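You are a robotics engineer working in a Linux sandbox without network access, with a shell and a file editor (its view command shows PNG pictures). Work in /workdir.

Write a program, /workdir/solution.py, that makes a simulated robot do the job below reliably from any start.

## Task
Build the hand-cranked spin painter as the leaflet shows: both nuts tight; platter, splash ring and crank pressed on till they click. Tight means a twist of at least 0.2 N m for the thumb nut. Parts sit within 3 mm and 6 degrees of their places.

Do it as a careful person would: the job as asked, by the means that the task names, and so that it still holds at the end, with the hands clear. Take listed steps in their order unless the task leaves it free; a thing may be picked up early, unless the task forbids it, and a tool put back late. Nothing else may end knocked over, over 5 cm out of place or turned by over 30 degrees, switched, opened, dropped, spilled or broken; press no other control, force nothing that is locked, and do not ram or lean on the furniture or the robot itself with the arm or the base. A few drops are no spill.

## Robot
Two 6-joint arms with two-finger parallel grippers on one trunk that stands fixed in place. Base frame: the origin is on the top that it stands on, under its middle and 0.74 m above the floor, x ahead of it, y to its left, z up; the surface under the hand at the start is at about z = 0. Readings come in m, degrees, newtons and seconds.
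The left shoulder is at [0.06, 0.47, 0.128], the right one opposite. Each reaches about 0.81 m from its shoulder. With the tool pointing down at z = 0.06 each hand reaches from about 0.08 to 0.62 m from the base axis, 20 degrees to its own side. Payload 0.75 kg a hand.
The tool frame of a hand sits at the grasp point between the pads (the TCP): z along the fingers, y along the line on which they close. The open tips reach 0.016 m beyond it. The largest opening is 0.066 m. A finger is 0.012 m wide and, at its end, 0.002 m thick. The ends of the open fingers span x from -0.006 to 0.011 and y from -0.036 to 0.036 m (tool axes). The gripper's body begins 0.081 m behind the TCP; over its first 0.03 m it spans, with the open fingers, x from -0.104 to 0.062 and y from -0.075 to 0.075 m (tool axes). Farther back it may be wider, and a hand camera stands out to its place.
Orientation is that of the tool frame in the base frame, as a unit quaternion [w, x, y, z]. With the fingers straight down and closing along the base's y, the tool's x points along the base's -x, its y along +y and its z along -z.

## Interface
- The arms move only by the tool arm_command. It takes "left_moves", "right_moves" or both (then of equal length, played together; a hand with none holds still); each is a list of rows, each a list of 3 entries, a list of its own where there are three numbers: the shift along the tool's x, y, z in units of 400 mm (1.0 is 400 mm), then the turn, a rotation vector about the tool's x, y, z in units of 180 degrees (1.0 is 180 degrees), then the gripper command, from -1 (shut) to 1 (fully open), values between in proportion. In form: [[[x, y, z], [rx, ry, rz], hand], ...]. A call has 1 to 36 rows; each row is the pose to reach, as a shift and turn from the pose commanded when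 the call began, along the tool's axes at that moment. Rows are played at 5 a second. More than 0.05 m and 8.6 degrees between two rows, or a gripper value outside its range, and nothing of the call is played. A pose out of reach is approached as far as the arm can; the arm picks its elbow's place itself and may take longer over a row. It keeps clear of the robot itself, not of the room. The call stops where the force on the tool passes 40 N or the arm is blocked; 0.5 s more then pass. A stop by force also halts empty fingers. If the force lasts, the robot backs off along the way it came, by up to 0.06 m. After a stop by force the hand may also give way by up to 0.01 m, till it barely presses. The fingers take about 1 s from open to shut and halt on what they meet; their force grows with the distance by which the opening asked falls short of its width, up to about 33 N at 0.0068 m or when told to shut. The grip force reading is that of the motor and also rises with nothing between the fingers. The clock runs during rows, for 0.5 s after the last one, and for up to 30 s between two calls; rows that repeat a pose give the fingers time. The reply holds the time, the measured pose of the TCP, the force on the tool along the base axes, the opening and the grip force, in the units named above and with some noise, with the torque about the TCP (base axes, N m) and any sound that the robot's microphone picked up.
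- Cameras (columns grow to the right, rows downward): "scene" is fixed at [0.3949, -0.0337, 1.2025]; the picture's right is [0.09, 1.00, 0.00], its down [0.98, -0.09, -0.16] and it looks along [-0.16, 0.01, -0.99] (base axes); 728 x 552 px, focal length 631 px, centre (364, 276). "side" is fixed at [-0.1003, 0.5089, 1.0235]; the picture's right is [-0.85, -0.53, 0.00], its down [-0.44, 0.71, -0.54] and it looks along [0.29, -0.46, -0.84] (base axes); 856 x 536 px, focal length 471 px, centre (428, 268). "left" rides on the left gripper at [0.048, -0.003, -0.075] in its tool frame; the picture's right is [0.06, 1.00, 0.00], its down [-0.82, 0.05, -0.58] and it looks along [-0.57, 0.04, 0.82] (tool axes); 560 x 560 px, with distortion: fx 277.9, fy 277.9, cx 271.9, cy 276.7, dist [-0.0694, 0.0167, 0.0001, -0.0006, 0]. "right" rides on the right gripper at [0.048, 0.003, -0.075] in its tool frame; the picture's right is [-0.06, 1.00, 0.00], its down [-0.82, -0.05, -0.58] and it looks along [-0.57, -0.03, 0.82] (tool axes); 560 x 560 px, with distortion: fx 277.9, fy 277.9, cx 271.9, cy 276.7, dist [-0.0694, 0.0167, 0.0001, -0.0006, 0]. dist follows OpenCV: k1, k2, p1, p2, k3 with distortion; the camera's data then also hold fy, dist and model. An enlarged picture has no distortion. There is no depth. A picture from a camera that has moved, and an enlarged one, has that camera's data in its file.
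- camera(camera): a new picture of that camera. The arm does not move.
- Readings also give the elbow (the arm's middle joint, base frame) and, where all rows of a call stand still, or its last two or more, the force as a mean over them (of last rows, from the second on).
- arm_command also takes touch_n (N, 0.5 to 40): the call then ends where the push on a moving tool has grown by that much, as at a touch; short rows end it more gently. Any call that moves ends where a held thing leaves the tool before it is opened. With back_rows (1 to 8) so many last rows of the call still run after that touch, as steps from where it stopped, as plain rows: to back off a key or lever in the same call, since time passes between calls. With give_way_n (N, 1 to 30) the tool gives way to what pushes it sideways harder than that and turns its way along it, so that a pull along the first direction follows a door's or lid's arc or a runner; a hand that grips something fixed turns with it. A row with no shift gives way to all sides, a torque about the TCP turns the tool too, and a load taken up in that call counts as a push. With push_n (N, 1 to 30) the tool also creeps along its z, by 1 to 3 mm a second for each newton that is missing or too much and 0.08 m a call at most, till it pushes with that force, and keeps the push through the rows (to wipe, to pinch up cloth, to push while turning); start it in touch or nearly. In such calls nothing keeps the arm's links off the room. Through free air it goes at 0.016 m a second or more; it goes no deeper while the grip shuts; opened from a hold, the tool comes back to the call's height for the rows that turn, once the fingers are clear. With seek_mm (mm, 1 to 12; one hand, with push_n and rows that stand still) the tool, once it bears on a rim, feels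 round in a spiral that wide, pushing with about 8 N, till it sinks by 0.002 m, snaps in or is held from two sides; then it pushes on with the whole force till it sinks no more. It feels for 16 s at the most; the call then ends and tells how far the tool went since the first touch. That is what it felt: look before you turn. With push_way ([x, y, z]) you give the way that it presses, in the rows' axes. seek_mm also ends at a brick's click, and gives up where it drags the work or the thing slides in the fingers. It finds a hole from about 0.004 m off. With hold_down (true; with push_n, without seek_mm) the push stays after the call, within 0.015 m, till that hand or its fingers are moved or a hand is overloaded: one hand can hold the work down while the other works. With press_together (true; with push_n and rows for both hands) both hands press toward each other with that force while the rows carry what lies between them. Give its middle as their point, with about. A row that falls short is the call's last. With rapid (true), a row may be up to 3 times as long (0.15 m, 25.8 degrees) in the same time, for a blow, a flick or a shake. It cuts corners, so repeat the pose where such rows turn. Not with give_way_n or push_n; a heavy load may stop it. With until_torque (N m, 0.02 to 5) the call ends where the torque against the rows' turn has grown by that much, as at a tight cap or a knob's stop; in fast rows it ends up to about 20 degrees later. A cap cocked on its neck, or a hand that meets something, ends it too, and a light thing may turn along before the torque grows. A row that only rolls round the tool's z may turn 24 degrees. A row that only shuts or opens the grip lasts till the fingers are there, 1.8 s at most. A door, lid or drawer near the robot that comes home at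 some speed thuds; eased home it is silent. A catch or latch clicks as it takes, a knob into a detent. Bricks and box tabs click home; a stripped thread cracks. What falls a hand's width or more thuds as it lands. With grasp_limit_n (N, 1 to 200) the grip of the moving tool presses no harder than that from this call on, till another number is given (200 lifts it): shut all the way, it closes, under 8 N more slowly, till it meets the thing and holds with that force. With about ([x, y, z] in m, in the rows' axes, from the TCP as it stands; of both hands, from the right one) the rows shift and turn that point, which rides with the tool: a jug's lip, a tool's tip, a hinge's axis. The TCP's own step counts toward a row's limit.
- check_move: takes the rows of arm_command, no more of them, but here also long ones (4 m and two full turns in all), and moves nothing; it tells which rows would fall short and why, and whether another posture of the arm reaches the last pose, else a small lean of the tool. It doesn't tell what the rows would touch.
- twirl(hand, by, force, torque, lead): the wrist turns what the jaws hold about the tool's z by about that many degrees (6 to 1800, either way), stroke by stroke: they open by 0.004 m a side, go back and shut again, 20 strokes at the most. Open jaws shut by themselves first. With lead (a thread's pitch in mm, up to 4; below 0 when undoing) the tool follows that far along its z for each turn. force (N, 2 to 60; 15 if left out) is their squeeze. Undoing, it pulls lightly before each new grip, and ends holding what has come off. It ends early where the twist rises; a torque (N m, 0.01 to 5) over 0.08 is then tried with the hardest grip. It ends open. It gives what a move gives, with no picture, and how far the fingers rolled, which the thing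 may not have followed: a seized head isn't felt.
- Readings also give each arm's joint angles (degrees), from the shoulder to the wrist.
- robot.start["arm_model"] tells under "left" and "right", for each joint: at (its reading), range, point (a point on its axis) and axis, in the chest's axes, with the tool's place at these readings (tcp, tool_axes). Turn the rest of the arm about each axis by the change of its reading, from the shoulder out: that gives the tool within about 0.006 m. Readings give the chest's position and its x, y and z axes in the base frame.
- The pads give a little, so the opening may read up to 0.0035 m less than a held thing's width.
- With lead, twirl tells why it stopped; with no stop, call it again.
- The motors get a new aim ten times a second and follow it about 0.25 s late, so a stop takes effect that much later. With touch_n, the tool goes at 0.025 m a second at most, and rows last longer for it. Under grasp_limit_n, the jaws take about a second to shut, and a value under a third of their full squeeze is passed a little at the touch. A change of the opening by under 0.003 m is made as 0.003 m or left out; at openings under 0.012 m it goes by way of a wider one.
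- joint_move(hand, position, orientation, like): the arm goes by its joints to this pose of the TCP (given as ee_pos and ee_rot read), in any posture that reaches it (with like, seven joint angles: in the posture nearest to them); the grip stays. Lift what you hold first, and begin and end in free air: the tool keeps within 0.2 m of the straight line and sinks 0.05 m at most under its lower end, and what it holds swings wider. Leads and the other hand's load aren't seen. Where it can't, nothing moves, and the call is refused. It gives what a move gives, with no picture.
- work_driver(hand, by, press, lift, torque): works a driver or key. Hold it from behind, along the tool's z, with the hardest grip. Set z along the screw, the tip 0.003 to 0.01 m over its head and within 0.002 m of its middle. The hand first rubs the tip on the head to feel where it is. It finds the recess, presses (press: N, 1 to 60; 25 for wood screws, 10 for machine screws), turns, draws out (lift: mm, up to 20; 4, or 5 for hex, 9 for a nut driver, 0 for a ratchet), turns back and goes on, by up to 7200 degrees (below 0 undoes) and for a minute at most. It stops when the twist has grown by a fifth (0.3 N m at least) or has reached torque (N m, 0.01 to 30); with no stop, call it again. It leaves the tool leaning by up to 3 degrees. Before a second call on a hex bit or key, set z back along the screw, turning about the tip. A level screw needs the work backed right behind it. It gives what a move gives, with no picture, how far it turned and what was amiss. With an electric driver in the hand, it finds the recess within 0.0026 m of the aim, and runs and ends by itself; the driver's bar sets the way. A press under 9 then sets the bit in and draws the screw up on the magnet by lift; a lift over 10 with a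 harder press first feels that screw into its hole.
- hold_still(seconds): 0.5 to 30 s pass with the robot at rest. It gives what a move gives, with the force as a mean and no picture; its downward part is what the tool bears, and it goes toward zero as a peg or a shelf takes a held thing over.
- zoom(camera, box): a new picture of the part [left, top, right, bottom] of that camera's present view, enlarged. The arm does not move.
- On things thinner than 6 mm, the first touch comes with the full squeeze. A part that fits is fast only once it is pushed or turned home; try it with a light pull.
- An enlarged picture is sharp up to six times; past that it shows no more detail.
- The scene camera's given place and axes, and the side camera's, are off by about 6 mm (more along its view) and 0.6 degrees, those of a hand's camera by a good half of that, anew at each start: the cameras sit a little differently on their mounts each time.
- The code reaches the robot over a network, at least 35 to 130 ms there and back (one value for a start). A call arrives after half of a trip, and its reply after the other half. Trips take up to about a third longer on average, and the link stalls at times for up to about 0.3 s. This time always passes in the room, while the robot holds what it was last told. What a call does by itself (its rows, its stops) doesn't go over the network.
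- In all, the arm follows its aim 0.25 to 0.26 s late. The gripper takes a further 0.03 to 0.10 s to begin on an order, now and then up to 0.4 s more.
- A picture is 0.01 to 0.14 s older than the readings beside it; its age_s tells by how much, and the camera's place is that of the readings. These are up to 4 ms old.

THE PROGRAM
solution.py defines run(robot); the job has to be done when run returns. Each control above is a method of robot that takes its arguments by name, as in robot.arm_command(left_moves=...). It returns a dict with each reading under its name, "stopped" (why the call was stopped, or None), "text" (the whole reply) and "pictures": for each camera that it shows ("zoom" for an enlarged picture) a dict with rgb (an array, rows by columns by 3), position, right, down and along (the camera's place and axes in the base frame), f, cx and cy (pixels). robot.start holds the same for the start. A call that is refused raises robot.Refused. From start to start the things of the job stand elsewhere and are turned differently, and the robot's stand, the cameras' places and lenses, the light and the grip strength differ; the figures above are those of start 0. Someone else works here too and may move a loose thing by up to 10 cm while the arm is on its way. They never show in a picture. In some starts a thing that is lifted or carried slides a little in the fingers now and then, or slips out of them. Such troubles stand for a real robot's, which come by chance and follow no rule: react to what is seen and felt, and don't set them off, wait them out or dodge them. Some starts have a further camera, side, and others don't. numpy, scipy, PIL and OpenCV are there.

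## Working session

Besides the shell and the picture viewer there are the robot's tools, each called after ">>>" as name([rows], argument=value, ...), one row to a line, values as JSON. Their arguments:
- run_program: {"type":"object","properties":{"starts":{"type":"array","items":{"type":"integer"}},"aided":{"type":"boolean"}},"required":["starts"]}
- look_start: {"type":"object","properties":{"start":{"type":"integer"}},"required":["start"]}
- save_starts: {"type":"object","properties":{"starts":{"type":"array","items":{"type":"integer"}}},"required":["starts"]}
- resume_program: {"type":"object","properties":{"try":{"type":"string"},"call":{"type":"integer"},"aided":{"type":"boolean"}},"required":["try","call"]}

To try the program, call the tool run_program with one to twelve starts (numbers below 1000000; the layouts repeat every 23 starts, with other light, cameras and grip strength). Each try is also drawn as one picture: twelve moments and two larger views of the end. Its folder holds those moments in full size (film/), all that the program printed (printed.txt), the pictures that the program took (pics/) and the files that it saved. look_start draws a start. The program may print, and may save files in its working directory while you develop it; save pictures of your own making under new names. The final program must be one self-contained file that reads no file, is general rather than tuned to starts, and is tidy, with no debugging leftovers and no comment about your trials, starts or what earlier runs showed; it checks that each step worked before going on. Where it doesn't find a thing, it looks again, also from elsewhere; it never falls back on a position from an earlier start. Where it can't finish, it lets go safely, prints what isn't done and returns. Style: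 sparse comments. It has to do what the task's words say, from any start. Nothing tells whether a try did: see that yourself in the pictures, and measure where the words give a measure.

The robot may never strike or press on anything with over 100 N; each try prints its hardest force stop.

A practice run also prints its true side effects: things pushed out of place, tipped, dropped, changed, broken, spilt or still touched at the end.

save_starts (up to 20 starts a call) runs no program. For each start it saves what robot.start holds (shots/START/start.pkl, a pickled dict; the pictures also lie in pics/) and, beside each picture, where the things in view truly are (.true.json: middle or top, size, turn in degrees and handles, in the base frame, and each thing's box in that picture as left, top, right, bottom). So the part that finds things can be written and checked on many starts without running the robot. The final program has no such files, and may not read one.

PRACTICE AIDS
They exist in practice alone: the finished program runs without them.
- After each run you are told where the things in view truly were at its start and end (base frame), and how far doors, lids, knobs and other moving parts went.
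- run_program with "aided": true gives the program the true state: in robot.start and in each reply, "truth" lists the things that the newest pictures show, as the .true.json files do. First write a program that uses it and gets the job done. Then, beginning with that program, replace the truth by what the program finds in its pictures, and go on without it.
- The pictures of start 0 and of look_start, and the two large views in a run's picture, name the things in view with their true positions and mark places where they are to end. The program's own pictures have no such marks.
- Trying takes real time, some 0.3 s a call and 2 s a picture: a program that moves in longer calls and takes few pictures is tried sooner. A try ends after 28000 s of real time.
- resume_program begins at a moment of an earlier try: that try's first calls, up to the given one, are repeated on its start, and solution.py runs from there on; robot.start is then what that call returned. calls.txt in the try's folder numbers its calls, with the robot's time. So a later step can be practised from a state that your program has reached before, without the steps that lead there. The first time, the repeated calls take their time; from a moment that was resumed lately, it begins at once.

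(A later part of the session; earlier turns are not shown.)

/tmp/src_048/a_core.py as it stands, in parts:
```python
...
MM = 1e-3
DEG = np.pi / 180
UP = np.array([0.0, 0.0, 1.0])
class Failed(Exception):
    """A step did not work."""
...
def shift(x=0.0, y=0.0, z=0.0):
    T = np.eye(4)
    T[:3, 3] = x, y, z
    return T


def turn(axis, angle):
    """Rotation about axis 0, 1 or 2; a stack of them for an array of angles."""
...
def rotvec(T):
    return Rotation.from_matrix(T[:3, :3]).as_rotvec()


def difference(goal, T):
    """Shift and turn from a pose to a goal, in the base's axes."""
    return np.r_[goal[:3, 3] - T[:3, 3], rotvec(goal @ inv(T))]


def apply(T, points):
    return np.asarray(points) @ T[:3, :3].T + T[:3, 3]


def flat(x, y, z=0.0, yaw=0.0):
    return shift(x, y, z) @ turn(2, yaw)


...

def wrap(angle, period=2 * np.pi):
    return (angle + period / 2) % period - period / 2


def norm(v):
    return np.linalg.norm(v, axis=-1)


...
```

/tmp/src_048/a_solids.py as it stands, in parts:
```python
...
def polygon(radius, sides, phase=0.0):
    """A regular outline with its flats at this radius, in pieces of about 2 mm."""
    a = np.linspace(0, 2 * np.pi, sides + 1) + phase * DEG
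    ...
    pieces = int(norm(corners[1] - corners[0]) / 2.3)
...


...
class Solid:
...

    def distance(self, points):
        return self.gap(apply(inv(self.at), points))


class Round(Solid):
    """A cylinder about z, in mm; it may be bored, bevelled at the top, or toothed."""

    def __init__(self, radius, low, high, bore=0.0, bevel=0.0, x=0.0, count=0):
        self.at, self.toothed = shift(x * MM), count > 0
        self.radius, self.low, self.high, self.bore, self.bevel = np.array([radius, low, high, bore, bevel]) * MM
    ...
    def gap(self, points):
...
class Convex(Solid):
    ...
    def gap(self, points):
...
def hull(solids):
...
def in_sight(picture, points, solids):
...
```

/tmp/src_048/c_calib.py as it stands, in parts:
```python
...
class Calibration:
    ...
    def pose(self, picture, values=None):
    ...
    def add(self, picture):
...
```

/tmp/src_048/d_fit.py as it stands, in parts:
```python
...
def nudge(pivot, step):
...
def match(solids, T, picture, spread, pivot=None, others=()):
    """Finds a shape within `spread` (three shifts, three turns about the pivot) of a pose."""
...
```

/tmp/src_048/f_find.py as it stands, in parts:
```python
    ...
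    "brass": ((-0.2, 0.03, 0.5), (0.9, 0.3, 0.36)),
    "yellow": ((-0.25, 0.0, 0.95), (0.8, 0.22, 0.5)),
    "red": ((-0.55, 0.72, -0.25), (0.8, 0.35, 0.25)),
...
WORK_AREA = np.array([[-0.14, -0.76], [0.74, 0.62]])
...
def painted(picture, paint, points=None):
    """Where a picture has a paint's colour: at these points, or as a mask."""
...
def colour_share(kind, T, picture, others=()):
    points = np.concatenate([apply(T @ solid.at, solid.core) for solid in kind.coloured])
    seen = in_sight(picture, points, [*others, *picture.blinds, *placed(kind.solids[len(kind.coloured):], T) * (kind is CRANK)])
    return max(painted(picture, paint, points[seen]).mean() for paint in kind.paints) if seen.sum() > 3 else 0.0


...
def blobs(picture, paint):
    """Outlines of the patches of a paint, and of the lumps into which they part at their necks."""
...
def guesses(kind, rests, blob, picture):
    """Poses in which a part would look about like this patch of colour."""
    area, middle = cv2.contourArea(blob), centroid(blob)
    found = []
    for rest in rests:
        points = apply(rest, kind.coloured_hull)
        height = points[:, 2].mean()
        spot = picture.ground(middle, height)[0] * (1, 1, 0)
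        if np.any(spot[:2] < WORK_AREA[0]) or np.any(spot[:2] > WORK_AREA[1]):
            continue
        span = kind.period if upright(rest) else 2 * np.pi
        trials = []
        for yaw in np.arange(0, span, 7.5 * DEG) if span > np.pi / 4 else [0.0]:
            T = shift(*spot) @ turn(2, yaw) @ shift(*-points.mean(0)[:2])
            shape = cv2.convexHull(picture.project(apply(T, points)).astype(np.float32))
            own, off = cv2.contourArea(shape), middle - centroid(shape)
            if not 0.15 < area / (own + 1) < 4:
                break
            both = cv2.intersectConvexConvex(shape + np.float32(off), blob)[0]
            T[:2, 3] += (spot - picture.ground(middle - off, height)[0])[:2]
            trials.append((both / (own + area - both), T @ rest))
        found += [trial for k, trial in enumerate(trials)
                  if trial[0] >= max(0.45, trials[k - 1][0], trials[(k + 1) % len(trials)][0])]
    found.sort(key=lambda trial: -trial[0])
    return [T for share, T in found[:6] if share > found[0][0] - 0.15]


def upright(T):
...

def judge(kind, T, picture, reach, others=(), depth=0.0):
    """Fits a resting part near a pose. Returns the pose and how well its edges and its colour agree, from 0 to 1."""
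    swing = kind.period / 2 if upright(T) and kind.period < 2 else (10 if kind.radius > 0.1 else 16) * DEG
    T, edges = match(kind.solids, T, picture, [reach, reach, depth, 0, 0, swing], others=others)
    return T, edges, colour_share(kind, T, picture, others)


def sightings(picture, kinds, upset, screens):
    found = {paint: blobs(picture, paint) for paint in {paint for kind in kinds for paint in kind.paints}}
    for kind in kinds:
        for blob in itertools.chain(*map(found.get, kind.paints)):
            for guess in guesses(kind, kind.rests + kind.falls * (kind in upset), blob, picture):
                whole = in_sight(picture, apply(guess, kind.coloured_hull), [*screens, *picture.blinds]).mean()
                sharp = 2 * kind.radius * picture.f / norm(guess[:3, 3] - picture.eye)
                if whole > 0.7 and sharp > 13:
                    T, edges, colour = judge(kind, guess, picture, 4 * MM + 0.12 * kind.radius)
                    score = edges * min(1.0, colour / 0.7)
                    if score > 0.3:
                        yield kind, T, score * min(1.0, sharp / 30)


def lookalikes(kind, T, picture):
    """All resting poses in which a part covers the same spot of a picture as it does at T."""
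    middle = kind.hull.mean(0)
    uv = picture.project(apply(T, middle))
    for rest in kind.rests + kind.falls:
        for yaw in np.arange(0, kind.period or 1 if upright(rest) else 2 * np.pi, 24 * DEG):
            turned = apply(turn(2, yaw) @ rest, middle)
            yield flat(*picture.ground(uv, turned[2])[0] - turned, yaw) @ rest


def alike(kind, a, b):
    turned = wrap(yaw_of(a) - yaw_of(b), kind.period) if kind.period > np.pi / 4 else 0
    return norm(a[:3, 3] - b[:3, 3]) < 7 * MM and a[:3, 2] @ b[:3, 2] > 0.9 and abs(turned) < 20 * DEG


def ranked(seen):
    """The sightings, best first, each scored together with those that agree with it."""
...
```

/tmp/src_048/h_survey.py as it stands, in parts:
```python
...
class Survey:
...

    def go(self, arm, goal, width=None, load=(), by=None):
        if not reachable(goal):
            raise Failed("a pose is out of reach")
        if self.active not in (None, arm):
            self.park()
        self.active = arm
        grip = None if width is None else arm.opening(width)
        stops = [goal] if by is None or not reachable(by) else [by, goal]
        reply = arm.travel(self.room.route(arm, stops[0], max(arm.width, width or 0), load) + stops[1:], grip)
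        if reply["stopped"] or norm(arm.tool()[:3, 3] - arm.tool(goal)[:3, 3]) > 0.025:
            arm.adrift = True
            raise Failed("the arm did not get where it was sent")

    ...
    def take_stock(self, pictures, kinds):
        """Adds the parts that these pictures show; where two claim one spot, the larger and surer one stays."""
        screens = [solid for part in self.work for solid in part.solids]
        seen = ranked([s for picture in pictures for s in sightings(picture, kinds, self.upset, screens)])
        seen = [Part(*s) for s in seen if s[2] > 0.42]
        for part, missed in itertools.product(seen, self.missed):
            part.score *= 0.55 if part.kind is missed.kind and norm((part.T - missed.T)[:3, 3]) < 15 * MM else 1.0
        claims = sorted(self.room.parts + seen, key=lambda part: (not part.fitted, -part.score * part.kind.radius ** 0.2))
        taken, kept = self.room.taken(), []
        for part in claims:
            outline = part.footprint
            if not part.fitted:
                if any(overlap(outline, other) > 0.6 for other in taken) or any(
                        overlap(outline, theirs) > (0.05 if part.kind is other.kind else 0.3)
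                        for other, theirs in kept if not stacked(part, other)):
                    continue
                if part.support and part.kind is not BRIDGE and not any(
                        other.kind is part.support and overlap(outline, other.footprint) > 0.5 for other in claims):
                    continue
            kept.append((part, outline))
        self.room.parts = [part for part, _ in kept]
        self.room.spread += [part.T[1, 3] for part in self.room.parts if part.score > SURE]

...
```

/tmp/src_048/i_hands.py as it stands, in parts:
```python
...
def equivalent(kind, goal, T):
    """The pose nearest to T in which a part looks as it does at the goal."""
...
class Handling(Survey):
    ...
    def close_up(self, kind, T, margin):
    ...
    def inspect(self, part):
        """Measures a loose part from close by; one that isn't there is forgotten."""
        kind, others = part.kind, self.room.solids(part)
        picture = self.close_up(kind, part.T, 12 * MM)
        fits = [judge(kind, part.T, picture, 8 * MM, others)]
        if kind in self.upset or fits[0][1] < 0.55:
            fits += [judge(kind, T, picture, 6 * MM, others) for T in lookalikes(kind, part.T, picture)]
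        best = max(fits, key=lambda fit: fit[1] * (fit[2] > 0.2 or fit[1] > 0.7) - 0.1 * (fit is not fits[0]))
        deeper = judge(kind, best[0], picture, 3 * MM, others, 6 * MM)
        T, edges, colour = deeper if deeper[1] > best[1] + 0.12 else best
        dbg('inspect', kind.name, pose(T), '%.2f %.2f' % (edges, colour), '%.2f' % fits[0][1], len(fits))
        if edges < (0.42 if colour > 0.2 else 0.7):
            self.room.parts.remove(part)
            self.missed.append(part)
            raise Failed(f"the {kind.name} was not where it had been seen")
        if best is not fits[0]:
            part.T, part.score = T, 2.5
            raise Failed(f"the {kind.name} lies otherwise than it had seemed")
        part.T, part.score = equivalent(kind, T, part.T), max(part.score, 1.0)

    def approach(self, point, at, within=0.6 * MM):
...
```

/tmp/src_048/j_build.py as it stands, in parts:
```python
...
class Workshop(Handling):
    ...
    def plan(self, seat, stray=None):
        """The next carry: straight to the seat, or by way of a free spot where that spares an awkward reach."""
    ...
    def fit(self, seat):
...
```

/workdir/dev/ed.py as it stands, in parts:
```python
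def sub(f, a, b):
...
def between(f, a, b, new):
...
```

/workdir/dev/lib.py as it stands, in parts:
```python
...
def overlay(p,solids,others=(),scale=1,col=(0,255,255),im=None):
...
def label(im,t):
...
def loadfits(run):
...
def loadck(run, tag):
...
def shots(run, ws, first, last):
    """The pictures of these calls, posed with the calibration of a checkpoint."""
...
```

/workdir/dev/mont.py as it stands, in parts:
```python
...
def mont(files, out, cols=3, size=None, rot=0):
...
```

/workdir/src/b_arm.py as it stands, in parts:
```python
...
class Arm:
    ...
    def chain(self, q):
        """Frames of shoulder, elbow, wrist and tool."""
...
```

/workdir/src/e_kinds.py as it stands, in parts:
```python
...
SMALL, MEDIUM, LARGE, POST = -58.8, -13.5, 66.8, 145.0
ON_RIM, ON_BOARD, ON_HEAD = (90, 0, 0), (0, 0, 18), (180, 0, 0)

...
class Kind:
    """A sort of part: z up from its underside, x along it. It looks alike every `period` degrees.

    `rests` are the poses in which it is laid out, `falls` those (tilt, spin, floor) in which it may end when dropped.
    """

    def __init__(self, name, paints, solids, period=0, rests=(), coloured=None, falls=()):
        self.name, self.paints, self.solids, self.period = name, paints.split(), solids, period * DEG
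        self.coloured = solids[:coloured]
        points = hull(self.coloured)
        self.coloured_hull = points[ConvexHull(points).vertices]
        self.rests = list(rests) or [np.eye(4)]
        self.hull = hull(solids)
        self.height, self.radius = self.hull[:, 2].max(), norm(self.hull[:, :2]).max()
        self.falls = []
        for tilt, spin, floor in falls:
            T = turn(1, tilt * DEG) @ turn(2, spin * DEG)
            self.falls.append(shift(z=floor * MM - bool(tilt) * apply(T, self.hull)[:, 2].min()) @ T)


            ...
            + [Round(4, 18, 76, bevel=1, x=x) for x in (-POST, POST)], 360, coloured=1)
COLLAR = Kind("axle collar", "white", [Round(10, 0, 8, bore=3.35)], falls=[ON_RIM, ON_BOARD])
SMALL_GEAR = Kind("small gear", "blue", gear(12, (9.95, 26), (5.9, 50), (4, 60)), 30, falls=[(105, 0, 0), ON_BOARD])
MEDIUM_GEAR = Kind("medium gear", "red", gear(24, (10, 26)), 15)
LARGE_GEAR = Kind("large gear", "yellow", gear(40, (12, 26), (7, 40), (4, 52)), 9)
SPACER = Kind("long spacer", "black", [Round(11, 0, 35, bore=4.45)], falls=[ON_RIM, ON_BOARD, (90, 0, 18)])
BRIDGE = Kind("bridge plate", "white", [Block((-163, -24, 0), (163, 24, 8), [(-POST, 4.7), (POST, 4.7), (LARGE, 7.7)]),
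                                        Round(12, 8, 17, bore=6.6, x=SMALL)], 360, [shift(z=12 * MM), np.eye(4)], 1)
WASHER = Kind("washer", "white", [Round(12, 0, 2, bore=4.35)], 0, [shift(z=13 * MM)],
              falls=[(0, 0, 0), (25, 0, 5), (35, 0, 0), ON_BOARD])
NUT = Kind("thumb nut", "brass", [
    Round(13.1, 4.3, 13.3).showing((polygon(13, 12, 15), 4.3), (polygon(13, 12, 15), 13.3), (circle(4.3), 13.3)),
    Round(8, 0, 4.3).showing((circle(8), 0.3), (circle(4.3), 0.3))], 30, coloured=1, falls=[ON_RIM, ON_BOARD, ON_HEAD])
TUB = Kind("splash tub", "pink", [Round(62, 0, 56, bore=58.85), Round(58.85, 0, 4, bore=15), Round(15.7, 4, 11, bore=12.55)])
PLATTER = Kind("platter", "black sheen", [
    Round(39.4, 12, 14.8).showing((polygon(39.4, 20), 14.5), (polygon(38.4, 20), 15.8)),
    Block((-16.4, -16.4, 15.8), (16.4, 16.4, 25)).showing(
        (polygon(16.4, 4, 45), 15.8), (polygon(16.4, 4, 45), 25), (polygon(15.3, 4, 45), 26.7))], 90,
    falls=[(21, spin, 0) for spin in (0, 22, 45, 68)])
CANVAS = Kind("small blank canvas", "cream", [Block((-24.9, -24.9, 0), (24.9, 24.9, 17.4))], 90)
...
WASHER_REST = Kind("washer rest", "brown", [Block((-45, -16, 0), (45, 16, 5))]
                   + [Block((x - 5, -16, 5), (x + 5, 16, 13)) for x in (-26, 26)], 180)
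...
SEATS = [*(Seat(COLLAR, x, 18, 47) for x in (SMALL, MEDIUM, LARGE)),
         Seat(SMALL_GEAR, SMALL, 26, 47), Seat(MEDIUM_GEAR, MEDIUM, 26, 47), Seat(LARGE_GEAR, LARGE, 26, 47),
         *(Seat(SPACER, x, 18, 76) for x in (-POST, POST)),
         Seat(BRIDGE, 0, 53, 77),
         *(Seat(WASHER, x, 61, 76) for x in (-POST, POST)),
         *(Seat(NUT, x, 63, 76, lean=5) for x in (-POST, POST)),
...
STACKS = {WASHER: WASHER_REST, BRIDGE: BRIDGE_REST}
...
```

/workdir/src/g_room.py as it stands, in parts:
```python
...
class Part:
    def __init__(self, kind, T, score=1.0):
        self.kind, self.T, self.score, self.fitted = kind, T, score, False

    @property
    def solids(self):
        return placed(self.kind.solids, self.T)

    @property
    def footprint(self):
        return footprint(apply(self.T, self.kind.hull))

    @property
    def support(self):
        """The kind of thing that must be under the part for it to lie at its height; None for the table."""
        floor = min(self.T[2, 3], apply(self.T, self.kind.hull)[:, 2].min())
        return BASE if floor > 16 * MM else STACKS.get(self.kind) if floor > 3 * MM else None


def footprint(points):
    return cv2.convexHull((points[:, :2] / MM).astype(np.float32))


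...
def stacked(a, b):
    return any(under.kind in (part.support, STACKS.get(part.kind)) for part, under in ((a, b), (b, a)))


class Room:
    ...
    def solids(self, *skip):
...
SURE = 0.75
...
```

```bash
cd /workdir/dev; cp -r ../src /tmp/src_049; cat > /tmp/p.py <<'E'
from ed import *
sub('a_solids.py','''    def distance(self, points):
        return self.gap(apply(inv(self.at), points))
''','''    def distance(self, points):
        return self.gap(apply(inv(self.at), points))

    def surface(self):
        """Points all over it, up to 2 mm apart."""
        axes = [np.linspace(a, b, 2 + int((b - a) / (2 * MM))) for a, b in zip(self.hull.min(0), self.hull.max(0))]
        grid = np.stack(np.meshgrid(*axes), -1).reshape(-1, 3)
        return apply(self.at, grid[abs(self.gap(grid) + 0.7 * MM) < 0.8 * MM])
''')
sub('e_kinds.py','''ON_RIM, ON_BOARD, ON_HEAD = (90, 0, 0), (0, 0, 18), (180, 0, 0)''','''ON_FACE, ON_RIM, ON_HEAD = (0, 0), (90, 0), (180, 0)''')
sub('e_kinds.py','''`falls` those (tilt, spin, floor) in which it may end when dropped.''','''`falls` those (tilt, spin) in which it may end on the table.''')
sub('e_kinds.py','''        self.falls = []
        for tilt, spin, floor in falls:
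            T = turn(1, tilt * DEG) @ turn(2, spin * DEG)
            self.falls.append(shift(z=floor * MM - bool(tilt) * apply(T, self.hull)[:, 2].min()) @ T)
''','''        turns = [turn(1, tilt * DEG) @ turn(2, spin * DEG) for tilt, spin in falls]
        self.falls = [shift(z=-apply(T, self.hull)[:, 2].min()) @ T for T in turns]
        self.surface = np.concatenate([solid.surface() for solid in solids])
        self.middle = self.surface.mean(0)

    def perched(self, T):
        """Whether a part at this pose must be lying on something other than the table or its own rest."""
        return not any(abs(T[2, 3] - rest[2, 3]) < 4 * MM and abs(tilt_of(T) - tilt_of(rest)) < 6 * DEG
                       for rest in self.rests + self.falls)
''')
sub('a_core.py','''def wrap(''','''def tilt_of(T):
    return np.arccos(np.clip(T[2, 2], -1, 1))


def wrap(''')
sub('e_kinds.py','falls=[ON_RIM, ON_BOARD])\nSMALL','falls=[ON_RIM])\nSMALL')
sub('e_kinds.py','falls=[(105, 0, 0), ON_BOARD])','falls=[(105, 0)])')
sub('e_kinds.py','falls=[ON_RIM, ON_BOARD, (90, 0, 18)])','falls=[ON_RIM])')
sub('e_kinds.py','''[shift(z=13 * MM)],
              falls=[(0, 0, 0), (25, 0, 5), (35, 0, 0), ON_BOARD])''','''[shift(z=13 * MM)], falls=[ON_FACE])''')
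sub('e_kinds.py','falls=[ON_RIM, ON_BOARD, ON_HEAD])','falls=[ON_RIM, ON_HEAD])')
sub('e_kinds.py','''(polygon(15.3, 4, 45), 26.7))], 90,
    falls=[(21, spin, 0) for spin in (0, 22, 45, 68)])''','''(polygon(15.3, 4, 45), 26.7)),
    Round(8, 0, 12)], 90, coloured=2, falls=[(21, spin) for spin in (0, 22, 45, 68)])''')
sub('f_find.py','''def judge(kind, T, picture, reach, others=(), depth=0.0):
    """Fits a resting part near a pose. Returns the pose and how well its edges and its colour agree, from 0 to 1."""
    swing = kind.period / 2 if upright(T) and kind.period < 2 else (10 if kind.radius > 0.1 else 16) * DEG
    T, edges = match(kind.solids, T, picture, [reach, reach, depth, 0, 0, swing], others=others)
    return T, edges, colour_share(kind, T, picture, others)


def sightings(picture, kinds, upset, screens):
    found = {paint: blobs(picture, paint) for paint in {paint for kind in kinds for paint in kind.paints}}
    for kind in kinds:
        for blob in itertools.chain(*map(found.get, kind.paints)):
            for guess in guesses(kind, kind.rests + kind.falls * (kind in upset), blob, picture):
                whole = in_sight(picture, apply(guess, kind.coloured_hull), [*screens, *picture.blinds]).mean()
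                sharp = 2 * kind.radius * picture.f / norm(guess[:3, 3] - picture.eye)
                if whole > 0.7 and sharp > 13:
                    T, edges, colour = judge(kind, guess, picture, 4 * MM + 0.12 * kind.radius)
                    score = edges * min(1.0, colour / 0.7)
                    if score > 0.3:
                        yield kind, T, score * min(1.0, sharp / 30)
''','''def judge(kind, T, picture, reach, others=(), depth=0.0, tilt=0.0):
    """Fits a resting part near a pose. Returns the pose and how well its edges and its colour agree, from 0 to 1."""
    spins = kind.period < 2 and abs(T[2, 2]) > (0.7 if tilt else 0.97)
    swing = kind.period / 2 if spins else (10 if kind.radius > 0.1 else 16) * DEG
    tilts = np.minimum(tilt, 12 * MM / np.ptp(kind.hull, axis=0)[1::-1] * 2) if spins or kind is BRIDGE else (tilt, tilt)
    T, edges = match(kind.solids, T, picture, [reach, reach, depth, *tilts, swing], T if spins or kind is BRIDGE else None, others)
    return T, edges, colour_share(kind, T, picture, others)


class Relief:
    """The upper faces of some parts, storey by storey, for working out how a dropped part would lie on them."""

    FLOORS = np.array([0, 18, 40, 61, 90]) * MM
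    CEILINGS = np.array([15, 34, 57, 88, 140]) * MM
    CELL = 2.5 * MM

    def __init__(self, parts):
        self.maps = np.zeros((len(self.FLOORS), 500, 700))
        for part in parts:
            points = apply(part.T, part.kind.surface)
            points = points[np.all([solid.distance(points + 2 * MM * UP) > 0.2 * MM for solid in part.solids], 0)]
            for heights, ceiling in zip(self.maps, self.CEILINGS):
                np.maximum.at(heights, self.cells(points), points[:, 2] * (points[:, 2] < ceiling))

    def cells(self, points):
        return tuple(((points[:, :2] - WORK_AREA[0] + 0.1) / self.CELL).astype(int).clip(0, (499, 699)).T)

    def perches(self, kind, T, eye):
        """Poses on top of other things in which a part is seen from the eye about where it is at T."""
        ray, found = apply(T, kind.middle) - eye, []
        for floor, heights in zip(self.FLOORS, self.maps):
            U, rise = T, floor - apply(T, kind.hull)[:, 2].min()
            for _ in range(5):
                U = shift(*ray * rise / ray[2]) @ U
                middle = apply(U, kind.middle)
                points = apply(U, kind.middle + (kind.surface - kind.middle) * (0.94, 0.94, 1))
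                needs = np.c_[(points - middle)[:, :2], heights[self.cells(points)] - points[:, 2]]
                planes = ConvexHull(needs, qhull_options="QJ").equations
                planes = planes[planes[:, 2] > 0.2]
                plane = planes[(planes[:, 3] / planes[:, 2]).argmax()]
                U, rise = nudge(shift(*middle), [0, 0, 0, *0.8 * np.cross(UP, plane[:3])]) @ U, -plane[3] / plane[2]
            if kind.perched(U) and norm(rotvec(U @ inv(T))) < 50 * DEG and not any(alike(kind, U, V) for V in found):
                found.append(U)
        return found


def sightings(picture, kinds, upset, screens, relief):
    found = {paint: blobs(picture, paint) for paint in {paint for kind in kinds for paint in kind.paints}}
    for kind in kinds:
        for blob in itertools.chain(*map(found.get, kind.paints)):
            poses = guesses(kind, kind.rests + kind.falls * (kind in upset), blob, picture)
            if kind in upset:
                poses += [perch for T in poses for perch in relief.perches(kind, T, picture.eye)]
            for guess in poses:
                whole = in_sight(picture, apply(guess, kind.coloured_hull), [*screens, *picture.blinds]).mean()
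                sharp = 2 * kind.radius * picture.f / norm(guess[:3, 3] - picture.eye)
                if whole > 0.7 and sharp > 13:
                    tilt = 10 * DEG * (kind.perched(guess) and tilt_of(guess) > 3 * DEG)
                    T, edges, colour = judge(kind, guess, picture, 4 * MM + 0.12 * kind.radius, screens * (whole < 1), 0.0, tilt)
                    score = edges * min(1.0, colour / 0.7)
                    if score > 0.3:
                        yield kind, T, score * min(1.0, sharp / 30)
''')
E
PYTHONPATH=. python /tmp/p.py; cat > s1.py <<'E'
import sys; sys.path.insert(0,'/workdir/dev')
from lib import *
CASES={'a':('049_start32','g4',356,454,MEDIUM_GEAR),'b':('049_start33','g4',473,590,MEDIUM_GEAR),'c':('049_start46','g5',347,465,LARGE_GEAR),
 'd':('049_start47','g14',1491,1589,PLATTER),'e':('049_start47','9',720,744,BRIDGE),'f':('049_start47','g12',1209,1327,NUT),'g':('049_start49','g10',817,985,WASHER)}
for c in sys.argv[1]:
    run,ck,a,b,kind=CASES[c]; ws=loadck(run,ck); t=time.time()
    if kind is BRIDGE: ws.room.parts=[p for p in ws.room.parts if p.kind is not BRIDGE]
    parts=[p for p in ws.room.parts if p.fitted or p.kind is not kind and p.score>0.6]
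    pics=shots(run,ws,a,b); relief=Relief(parts); screens=[s for p in ws.work for s in p.solids]; t1=time.time()
    seen=[]
    for p in pics:
        for s in sightings(p,[kind],{kind},screens,relief): seen.append((*s,p))
    print(c,kind.name,len(pics),'pictures %.0f %.0f s'%(t1-t,time.time()-t1))
    done=[]
    for k,T,s in ranked([s[:3] for s in seen]):
        if any(alike(k,T,U) for U in done): continue
        done.append(T); p=[x[3] for x in seen if x[1] is T][0]
        print('  ',pose(T),'%.2f'%s,'own %.2f'%[x[2] for x in seen if x[1] is T][0],p.source,p.call,'perched'*k.perched(T))
        if len(done)>4: break
E
cd ..; python dev/s1.py abcdefg
```

```text
Traceback (most recent call last):
  File "/workdir/dev/s1.py", line 12, in <module>
    for s in sightings(p,[kind],{kind},screens,relief): seen.append((*s,p))
             ~~~~~~~~~^^^^^^^^^^^^^^^^^^^^^^^^^^^^^^^^
  File "/workdir/src/f_find.py", line 158, in sightings
    T, edges, colour = judge(kind, guess, picture, 4 * MM + 0.12 * kind.radius, screens * (whole < 1), 0.0, tilt)
                                                                                ~~~~~~~~^~~~~~~~~~~~~
TypeError: can't multiply sequence by non-int of type 'numpy.bool'
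```

```bash
cd /workdir; sed -i 's/screens \* (whole < 1), 0.0, tilt/screens if whole < 1 else (), 0.0, tilt/' src/f_find.py; python dev/s1.py abcdefg
```

```text
a medium gear 61 pictures 1 3 s
   [245.4 -38.9 16.5 | 5.0 tilt 0.0] 1.40 own 0.80 scene 399 perched
b medium gear 95 pictures 2 6 s
   [401.1 -177.2 6.9 | 6.2 tilt 14.2] 1.27 own 0.73 scene 480 perched
   [409.7 -185.5 0.3 | 6.1 tilt 14.7] 1.02 own 0.59 side 586 perched
   [402.3 -175.6 0.0 | 7.1 tilt 0.0] 1.00 own 0.57 scene 545 
   [401.5 -170.0 7.4 | -0.5 tilt 2.5] 0.70 own 0.34 side 567 perched
c large gear 81 pictures 1 6 s
   [325.2 -151.3 14.9 | 4.0 tilt 18.8] 1.09 own 0.65 right 367 perched
   [323.2 -151.7 0.0 | 4.8 tilt 0.0] 0.59 own 0.34 right 459 
   [321.5 -144.1 17.9 | 5.9 tilt 30.6] 0.57 own 0.31 right 465 perched
d platter 61 pictures 1 121 s
   [284.8 94.4 68.1 | 85.8 tilt 19.8] 1.20 own 0.76 scene 1528 perched
   [288.3 98.9 78.7 | 96.2 tilt 46.1] 1.20 own 0.69 scene 1515 perched
   [288.1 100.3 85.8 | -86.5 tilt 37.5] 0.95 own 0.46 left 1527 perched
   [281.0 102.2 86.5 | -179.5 tilt 27.9] 0.93 own 0.51 left 1527 perched
   [288.4 92.4 86.6 | 165.0 tilt 58.1] 0.85 own 0.43 left 1570 perched
e bridge plate 17 pictures 0 7 s
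   [391.1 25.8 12.0 | -76.4 tilt 0.0] 1.31 own 0.79 scene 723 
   [396.3 25.0 0.0 | -76.6 tilt 0.0] 1.02 own 0.70 scene 724 
   [390.0 25.8 12.0 | 103.4 tilt 0.0] 0.75 own 0.51 scene 724 
   [560.9 25.8 0.0 | 90.2 tilt 0.0] 0.42 own 0.33 scene 723 
   [560.8 96.8 0.0 | -89.8 tilt 0.0] 0.33 own 0.33 scene 723 
f thumb nut 79 pictures 1 52 s
   [226.0 -129.6 13.3 | 22.0 tilt 180.0] 1.27 own 0.73 scene 1285 
   [293.8 188.0 89.5 | -155.9 tilt 177.1] 1.13 own 0.65 scene 1247 perched
   [225.9 -128.9 0.0 | -0.9 tilt 0.0] 1.07 own 0.66 right 1327 
   [300.8 189.0 89.4 | -43.3 tilt 170.8] 0.96 own 0.49 left 1302 perched
   [295.2 187.5 76.3 | -1.3 tilt 0.0] 0.78 own 0.65 left 1265 perched
g washer 91 pictures 1 8 s
   [489.6 -146.7 13.0 | 0.0 tilt 0.0] 1.67 own 0.96 scene 828 
   [488.3 -149.5 0.0 | 0.0 tilt 0.0] 1.65 own 0.95 scene 828 
   [497.5 -157.6 0.0 | 0.0 tilt 0.0] 0.61 own 0.49 side 834 
   [153.4 100.4 13.0 | 0.0 tilt 0.0] 0.29 own 0.29 right 985 
   [151.2 109.8 0.0 | 0.0 tilt 0.0] 0.24 own 0.24 right 985 
```

```bash
cd /workdir/dev; cat > /tmp/p.py <<'E'
from ed import *
sub('f_find.py','''    spins = kind.period < 2 and abs(T[2, 2]) > (0.7 if tilt else 0.97)
    swing = kind.period / 2 if spins else (10 if kind.radius > 0.1 else 16) * DEG
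    tilts = np.minimum(tilt, 12 * MM / np.ptp(kind.hull, axis=0)[1::-1] * 2) if spins or kind is BRIDGE else (tilt, tilt)
    T, edges = match(kind.solids, T, picture, [reach, reach, depth, *tilts, swing], T if spins or kind is BRIDGE else None, others)
    return''','''    if kind.perched(T):
        depth, tilt = max(depth, 4 * MM), 10 * DEG
    level = abs(T[2, 2]) > 0.7
    swing = kind.period / 2 if level and kind.period < 2 else (10 if kind.radius > 0.1 else 16) * DEG
    tilts = np.minimum(tilt, 20 * MM / np.ptp(kind.hull, axis=0)[1::-1])
    T, edges = match(kind.solids, T, picture, [reach, reach, depth, *tilts, swing], T if level and tilt else None, others)
    return''')
sub('f_find.py','''                    tilt = 10 * DEG * (kind.perched(guess) and tilt_of(guess) > 3 * DEG)
                    T, edges, colour = judge(kind, guess, picture, 4 * MM + 0.12 * kind.radius, screens if whole < 1 else (), 0.0, tilt)
''','''                    T, edges, colour = judge(kind, guess, picture, 4 * MM + 0.12 * kind.radius, screens if whole < 1 else ())
''')
sub('i_hands.py','''        if kind in self.upset or fits[0][1] < 0.55:
            fits += [judge(kind, T, picture, 6 * MM, others) for T in lookalikes(kind, part.T, picture)]
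        best = max(fits, key=lambda fit: fit[1] * (fit[2] > 0.2 or fit[1] > 0.7) - 0.1 * (fit is not fits[0]))
        deeper = judge(kind, best[0], picture, 3 * MM, others, 6 * MM)
''','''        if fits[0][1] < (0.7 if upset else 0.55):
            poses = list(lookalikes(kind, part.T, picture))
            poses += self.relief(part).perches(kind, poses, picture.eye) if upset else []
            fits += [judge(kind, T, picture, 6 * MM, others) for T in poses]
        best = max(fits, key=lambda fit: fit[1] * (fit[2] > 0.2 or fit[1] > 0.6) - 0.1 * (fit is not fits[0]))
        deeper = judge(kind, best[0], picture, 3 * MM, others, 6 * MM, 10 * DEG * upset)
''')
sub('i_hands.py','''        kind, others = part.kind, self.room.solids(part)
        picture = self.close_up(kind, part.T, 12 * MM)''','''        kind, others, upset = part.kind, self.room.solids(part), part.kind in self.upset
        picture = self.close_up(kind, part.T, 12 * MM)''')
sub('i_hands.py','''        if best is not fits[0]:
            part.T, part.score = T, 2.5
            raise Failed(f"the {kind.name} lies otherwise than it had seemed")
        part.T, part.score = equivalent(kind, T, part.T), max(part.score, 1.0)
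''','''        T = equivalent(kind, T, part.T)
        change = norm(difference(T, part.T) * (0, 0, 20, 1, 1, 0.5))
        part.T, part.score = T, max(part.score, 1.0)
        if best is not fits[0] and change > 0.15:
            part.score = 2.5
            raise Failed(f"the {kind.name} lies otherwise than it had seemed")
''')
sub('f_find.py','''    def perches(self, kind, T, eye):
        """Poses on top of other things in which a part is seen from the eye about where it is at T."""
        ray, found = apply(T, kind.middle) - eye, []
        for floor, heights in zip(self.FLOORS, self.maps):
            U, rise = T, floor - apply(T, kind.hull)[:, 2].min()
''','''    def perches(self, kind, poses, eye):
        """Poses on top of other things in which a part is seen from the eye about where it is at one of these."""
        found = []
        for T, (floor, heights) in itertools.product(poses, zip(self.FLOORS, self.maps)):
            U, ray, rise = T, apply(T, kind.middle) - eye, floor - apply(T, kind.hull)[:, 2].min()
''')
sub('f_find.py','''            if kind in upset:
                poses += [perch for T in poses for perch in relief.perches(kind, T, picture.eye)]
''','''            poses += relief.perches(kind, poses, picture.eye) if kind in upset else []
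''')
sub('h_survey.py','''    def go(self,''','''    def relief(self, *skip):
        return Relief([part for part in self.room.parts if part not in skip
                       and (part.fitted or part.score > SURE and not part.perched)])

    def go(self,''')
sub('h_survey.py','''        screens = [solid for part in self.work for solid in part.solids]
        seen = ranked([s for picture in pictures for s in sightings(picture, kinds, self.upset, screens)])''','''        screens = [solid for part in self.work for solid in part.solids]
        relief = self.relief(*(part for part in self.room.parts if part.kind in self.upset and not part.fitted))
        seen = ranked([s for picture in pictures for s in sightings(picture, kinds, self.upset, screens, relief)])''')
between('g_room.py','''    @property
    def support(self):''','''def footprint(points)''','''    @property
    def perched(self):
        return not self.fitted and self.kind.perched(self.T)

    @property
    def support(self):
        """The kind of rest that must be under the part for it to lie at its height, if any."""
        return STACKS.get(self.kind) if self.T[2, 3] > 4 * MM and not self.perched else None


''')
sub('g_room.py','''    return any(under.kind in (part.support, STACKS.get(part.kind)) for part, under in ((a, b), (b, a)))''','''    return a.kind is not b.kind and any(part.perched or under.kind is STACKS.get(part.kind) for part, under in ((a, b), (b, a)))''')
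E
cat ed.py; PYTHONPATH=.:$PYTHONPATH python /tmp/p.py; sed -n 18,32p ../src/g_room.py; cat > s2.py <<'E'
import sys; sys.path.insert(0,'/workdir/dev')
from lib import *
CASES=[('049_start33','g4',[633,757,883],MEDIUM_GEAR),('049_start46','g5',[708],LARGE_GEAR),('049_start47','8',[748,816,853],BRIDGE),('049_start47','g12',[1224,1239,1329,1420],NUT),('049_start47','g14',[1507],PLATTER)]
ims=[]
for run,ck,calls,kind in CASES:
    fits=loadfits(run)
    for c in calls:
        ws=loadck(run,ck); ws.upset.add(kind); ws.room.parts=[p for p in ws.room.parts if p.fitted or p.kind is not kind]
        f=[f for f in fits if f['picture'].call==c][0]; p=f['picture']; T=f['T']
        if kind is PLATTER: T=flat(0.2848,0.0944,0.068,1.5)@turn(1,0.3)
        part=Part(kind,T); ws.room.parts.append(part); ws.close_up=lambda *a:p; t=time.time()
        try: ws.inspect(part)
        except Failed as e: print('   ',e)
        print('    %.0f s'%(time.time()-t))
        sc=400/p.rgb.shape[1]; ims.append(label(overlay(p,part.solids,(),sc,im=cv2.resize(p.rgb,None,fx=sc,fy=sc)),str(c)))
    del fits
mont(ims,'/workdir/v/f.png',4)
E
cd ..; python dev/s2.py
```

```text
def sub(f, a, b):
    f='/workdir/src/'+f; s=open(f).read(); assert s.count(a)==1, (f, a[:50], s.count(a)); open(f,'w').write(s.replace(a,b))
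def between(f, a, b, new):
    f='/workdir/src/'+f; s=open(f).read(); i=s.index(a); j=s.index(b,i) if b else len(s); open(f,'w').write(s[:i]+new+s[j:])
    def perched(self):
        return not self.fitted and self.kind.perched(self.T)

    @property
    def support(self):
        """The kind of rest that must be under the part for it to lie at its height, if any."""
        return STACKS.get(self.kind) if self.T[2, 3] > 4 * MM and not self.perched else None


def footprint(points):
    return cv2.convexHull((points[:, :2] / MM).astype(np.float32))


def overlap(a, b):
    return cv2.intersectConvexConvex(a, b)[0] / min(cv2.contourArea(a), cv2.contourArea(b))
inspect medium gear [400.3 -171.0 0.0 | -1.1 tilt 0.0] 0.28 0.73 0.16 2
    the medium gear was not where it had been seen
    0 s
inspect medium gear [406.3 -174.9 0.0 | 0.8 tilt 0.0] 0.23 0.98 0.23 2
    the medium gear was not where it had been seen
    0 s
inspect medium gear [401.3 -174.8 0.0 | 6.2 tilt 0.0] 0.22 0.73 0.22 2
    the medium gear was not where it had been seen
    0 s
inspect large gear [324.2 -150.8 16.5 | 3.9 tilt 18.7] 0.72 0.85 0.27 3
    the large gear lies otherwise than it had seemed
    1 s
inspect bridge plate [388.7 25.4 15.6 | -75.8 tilt 4.9] 0.91 0.94 0.57 66
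    8 s
inspect bridge plate [388.3 25.4 14.8 | -75.9 tilt 3.5] 0.81 1.00 0.64 67
    9 s
inspect bridge plate [389.2 25.2 15.7 | -75.8 tilt 4.2] 0.85 0.44 0.39 68
    8 s
inspect thumb nut [224.0 -129.4 -0.0 | 29.0 tilt 0.0] 0.40 0.58 0.51 33
    the thumb nut was not where it had been seen
    2 s
inspect thumb nut [223.9 -130.8 13.3 | 56.0 tilt 180.0] 0.51 0.21 0.49 33
    2 s
inspect thumb nut [224.0 -132.2 13.3 | 169.8 tilt 180.0] 0.49 0.21 0.49 33
    2 s
inspect thumb nut [223.0 -129.1 0.0 | -0.0 tilt 0.0] 0.34 0.58 0.43 33
    the thumb nut was not where it had been seen
    2 s
inspect platter [282.4 93.8 70.5 | 87.1 tilt 17.6] 0.35 0.92 0.35 77
    the platter was not where it had been seen
    5 s
```

View /workdir/v/f.png

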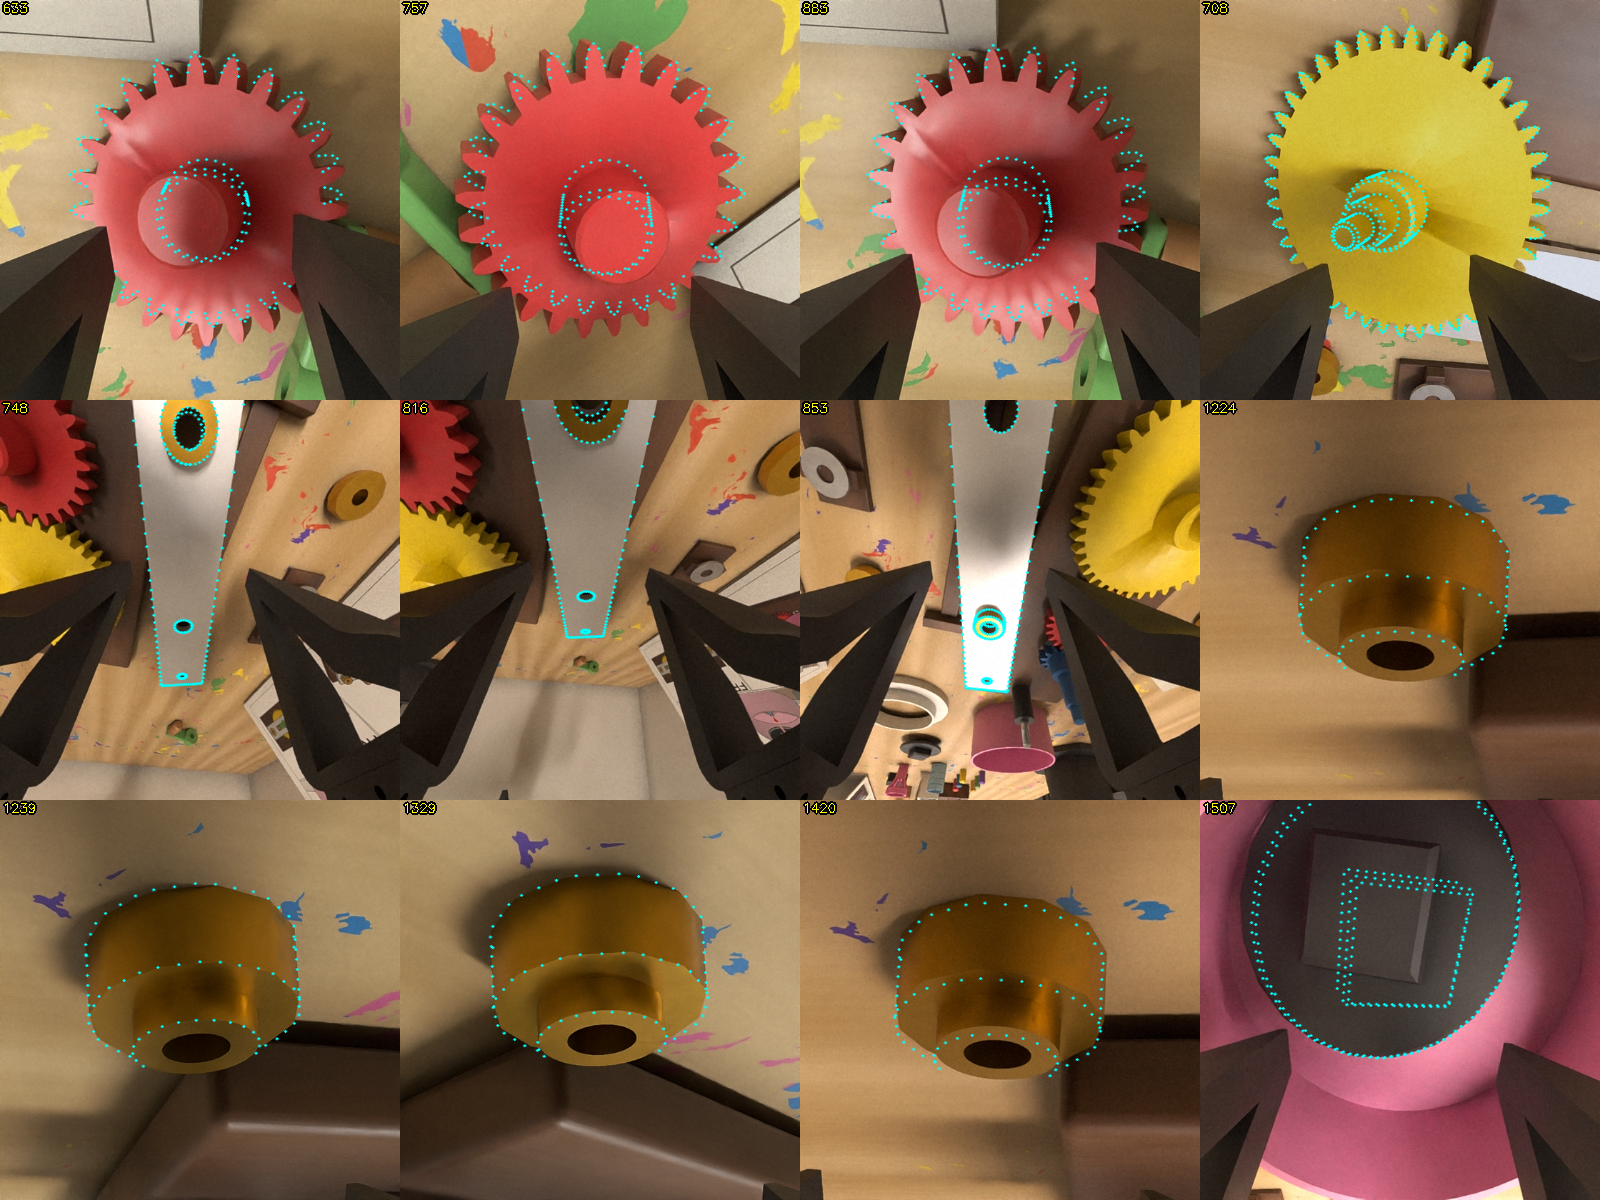

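```bash
cd /workdir/dev; cat > /tmp/p.py <<'E'
from ed import *
sub('h_survey.py','part.score > SURE and not part.perched)])','part.score > 0.5 and not part.perched)])')
sub('f_find.py','a[:3, 2] @ b[:3, 2] > 0.9 and','a[:3, 2] @ b[:3, 2] > 0.97 and')
sub('f_find.py','''    "yellow":''','''    "bronze": ((-1.2, 0.12, 0.5), (0.6, 0.25, 0.35)),
    "yellow":''')
sub('e_kinds.py','"thumb nut", "brass"','"thumb nut", "brass bronze"')
sub('f_find.py','''    return max(painted(picture, paint, points[seen]).mean() for paint in kind.paints) if seen.sum() > 3 else 0.0''',
'''    return np.any([painted(picture, paint, points[seen]) for paint in kind.paints], 0).mean() if seen.sum() > 3 else 0.0''')
sub('f_find.py','kind.period or 1 if upright(rest) else 2 * np.pi, 24 * DEG','kind.period or 1 if abs(rest[2, 2]) > 0.97 else 2 * np.pi, 24 * DEG')
sub('f_find.py','span = kind.period if upright(rest) else 2 * np.pi','span = kind.period if abs(rest[2, 2]) > 0.97 else 2 * np.pi')
sub('i_hands.py','''        fits = [judge(kind, part.T, picture, 8 * MM, others)]
''','''        depth = 3 * MM * (picture.T[2, 2] > -0.6)
        fits = [judge(kind, part.T, picture, 8 * MM, others, depth)]
''')
sub('i_hands.py','[judge(kind, T, picture, 6 * MM, others) for T in poses]','[judge(kind, T, picture, 6 * MM, others, depth) for T in poses]')
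E
PYTHONPATH=.:$PYTHONPATH python /tmp/p.py; cat > s3.py <<'E'
import sys; sys.path.insert(0,'/workdir/dev')
from lib import *
CASES={'a':('049_start32','4',356,[],4),'b':('049_start33','4',473,[633,757,883],4),'c':('049_start46','5',347,[708],5),
 'd':('049_start47','14',1491,[1507,1510,1513],14),'e':('049_start47','8',720,[748,816],8),'f':('049_start47','12',1209,[1224,1239,1329,1420],12),'g':('049_start49','9',737,[769],9)}
ims=[]
for c in sys.argv[1]:
    run,ck,a,calls,k=CASES[c]; ws=loadck(run,ck); seat=SEATS[k]; kind=seat.kind; t=time.time(); ws.upset.add(kind)
    ws.room.parts.remove(max([p for p in ws.room.parts if p.kind is kind and not p.fitted],key=lambda p:p.score))
    pics=[p for p in shots(run,ws,a+3,a+20) if p.source in ws.fixed]
    ws.take_stock(pics,[*{later.kind for later in SEATS[k:]},WASHER_REST])
    print('==',c,kind.name,len(pics),'%.0f s'%(time.time()-t))
    loose=sorted([p for p in ws.room.parts if p.kind is kind and not p.fitted],key=lambda p:-p.score)
    for p in loose: print('  ',pose(p.T),'%.2f'%p.score,'perched'*p.perched)
    ws.search=lambda *a:None; ws.room.tried=[]
    try: ws.plan(seat)
    except Failed as e: print(e)
    fits=loadfits(run) if calls else None; T=loose[0].T; ws.room.parts.remove(loose[0])
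    for call in calls:
        p=[f for f in fits if f['picture'].call==call][0]['picture']
        part=Part(kind,T); ws.room.parts.append(part); ws.close_up=lambda *a:p
        try: ws.inspect(part)
        except Failed as e: print('   ',e)
        if part in ws.room.parts: ws.room.parts.remove(part)
        sc=300/p.rgb.shape[1]; ims.append(label(overlay(p,part.solids,(),sc,im=cv2.resize(p.rgb,None,fx=sc,fy=sc)),str(call)))
    del fits
mont(ims,'/workdir/v/f.png',5)
E
cd ..; python dev/s3.py abcdefg | cut -c1-150
```

```text
== a medium gear 11 8 s
   [245.4 -38.9 16.5 | 5.1 tilt 0.6] 1.34 perched
plan medium gear [245.4 -38.9 16.5 | 5.1 tilt 0.6] direct right 0.1 0.0 0.1 [ 68.  29.  84.  -2.  67. -12.] [62. 33. 75. -2. 72. -2.]
== b medium gear 16 16 s
   [400.9 -177.1 7.5 | -8.5 tilt 14.5] 1.28 perched
plan medium gear [400.9 -177.1 7.5 | -8.5 tilt 14.5] direct right 2.3 1.8 0.5 [  49.   30.   85.  -18.   71. -115.] [ 80.  44.  56.  -8.  87. -28.]
inspect medium gear [401.0 -177.5 8.2 | -8.7 tilt 15.2] 0.76 0.74 0.76 1
inspect medium gear [400.8 -177.4 8.3 | -8.7 tilt 15.1] 0.77 1.00 0.77 1
inspect medium gear [401.3 -177.2 8.0 | -8.8 tilt 15.2] 0.80 0.70 0.80 1
== c large gear 16 15 s
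   [324.2 -150.6 16.4 | -4.7 tilt 18.6] 0.78 perched
plan large gear [324.2 -150.6 16.4 | -4.7 tilt 18.6] direct right 0.8 0.3 0.5 [ 48.  15. 107.   3.  52. -30.] [65. 36. 70.  1. 84. 21.]
inspect large gear [324.1 -150.8 16.6 | -4.6 tilt 18.7] 0.76 0.84 0.76 1
== d platter 11 22 s
   [289.0 97.4 73.4 | 93.0 tilt 40.2] 1.22 perched
   [130.9 116.4 17.2 | 63.2 tilt 1.7] 0.57 perched
   [297.7 189.1 52.5 | 89.8 tilt 2.8] 0.43 perched
no hand can bring the platter
inspect platter [284.0 94.8 71.5 | 13.1 tilt 24.4] 0.47 0.90 0.28 86
    the platter lies otherwise than it had seemed
inspect platter [286.9 93.7 70.4 | 88.4 tilt 26.8] 0.38 0.87 0.38 77
    the platter was not where it had been seen
inspect platter [283.6 97.1 73.7 | 90.4 tilt 20.1] 0.34 0.75 0.34 80
    the platter was not where it had been seen
== e bridge plate 11 11 s
   [391.1 25.8 12.0 | -76.4 tilt 0.0] 1.14 
plan bridge plate [391.1 25.8 12.0 | -76.4 tilt 0.0] direct left 1.1 1.1 0.0 [-53.  47.  54.  -3.  77.  21.] [-60.  31.  75.  -3.  72.  28.]
inspect bridge plate [388.7 25.4 15.6 | -75.8 tilt 4.8] 0.91 0.94 0.56 66
inspect bridge plate [388.2 25.6 15.5 | -75.8 tilt 4.4] 0.88 1.00 0.67 66
== f thumb nut 14 16 s
   [224.6 -129.0 0.0 | -7.5 tilt 0.0] 1.23 
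plan thumb nut [224.6 -129.0 0.0 | -7.5 tilt 0.0] direct right 1.6 0.0 1.6 [ 64.  16. 112.   1.  53.  16.] [ 56.  20.  91.   1.  69. -30.]
inspect thumb nut [226.1 -129.7 12.6 | 169.9 tilt 180.0] 0.66 0.50 0.49 20
    the thumb nut lies otherwise than it had seemed
inspect thumb nut [225.4 -130.2 12.5 | -159.6 tilt 180.0] 0.70 0.62 0.52 20
    the thumb nut lies otherwise than it had seemed
inspect thumb nut [225.1 -130.9 12.2 | 170.3 tilt 180.0] 0.67 0.42 0.47 20
    the thumb nut lies otherwise than it had seemed
inspect thumb nut [225.9 -129.5 12.3 | -159.8 tilt 180.0] 0.71 0.50 0.39 20
    the thumb nut lies otherwise than it had seemed
== g washer 16 11 s
   [489.6 -146.6 13.0 | 0.0 tilt 0.0] 1.67 
   [499.6 -95.4 13.0 | 0.0 tilt 0.0] 1.45 
   [369.4 38.2 0.0 | 0.0 tilt 0.0] 1.33 
plan washer [499.6 -95.4 13.0 | 0.0 tilt 0.0] direct right 8.4 3.3 5.0 [ 44.  39.  72. -13.  50.  40.] [72. 48. 46. -4. 64. 13.]
inspect washer [489.6 -146.6 13.0 | 0.0 tilt 0.0] 0.00 0.00 0.00 7
    the washer was not where it had been seen
```

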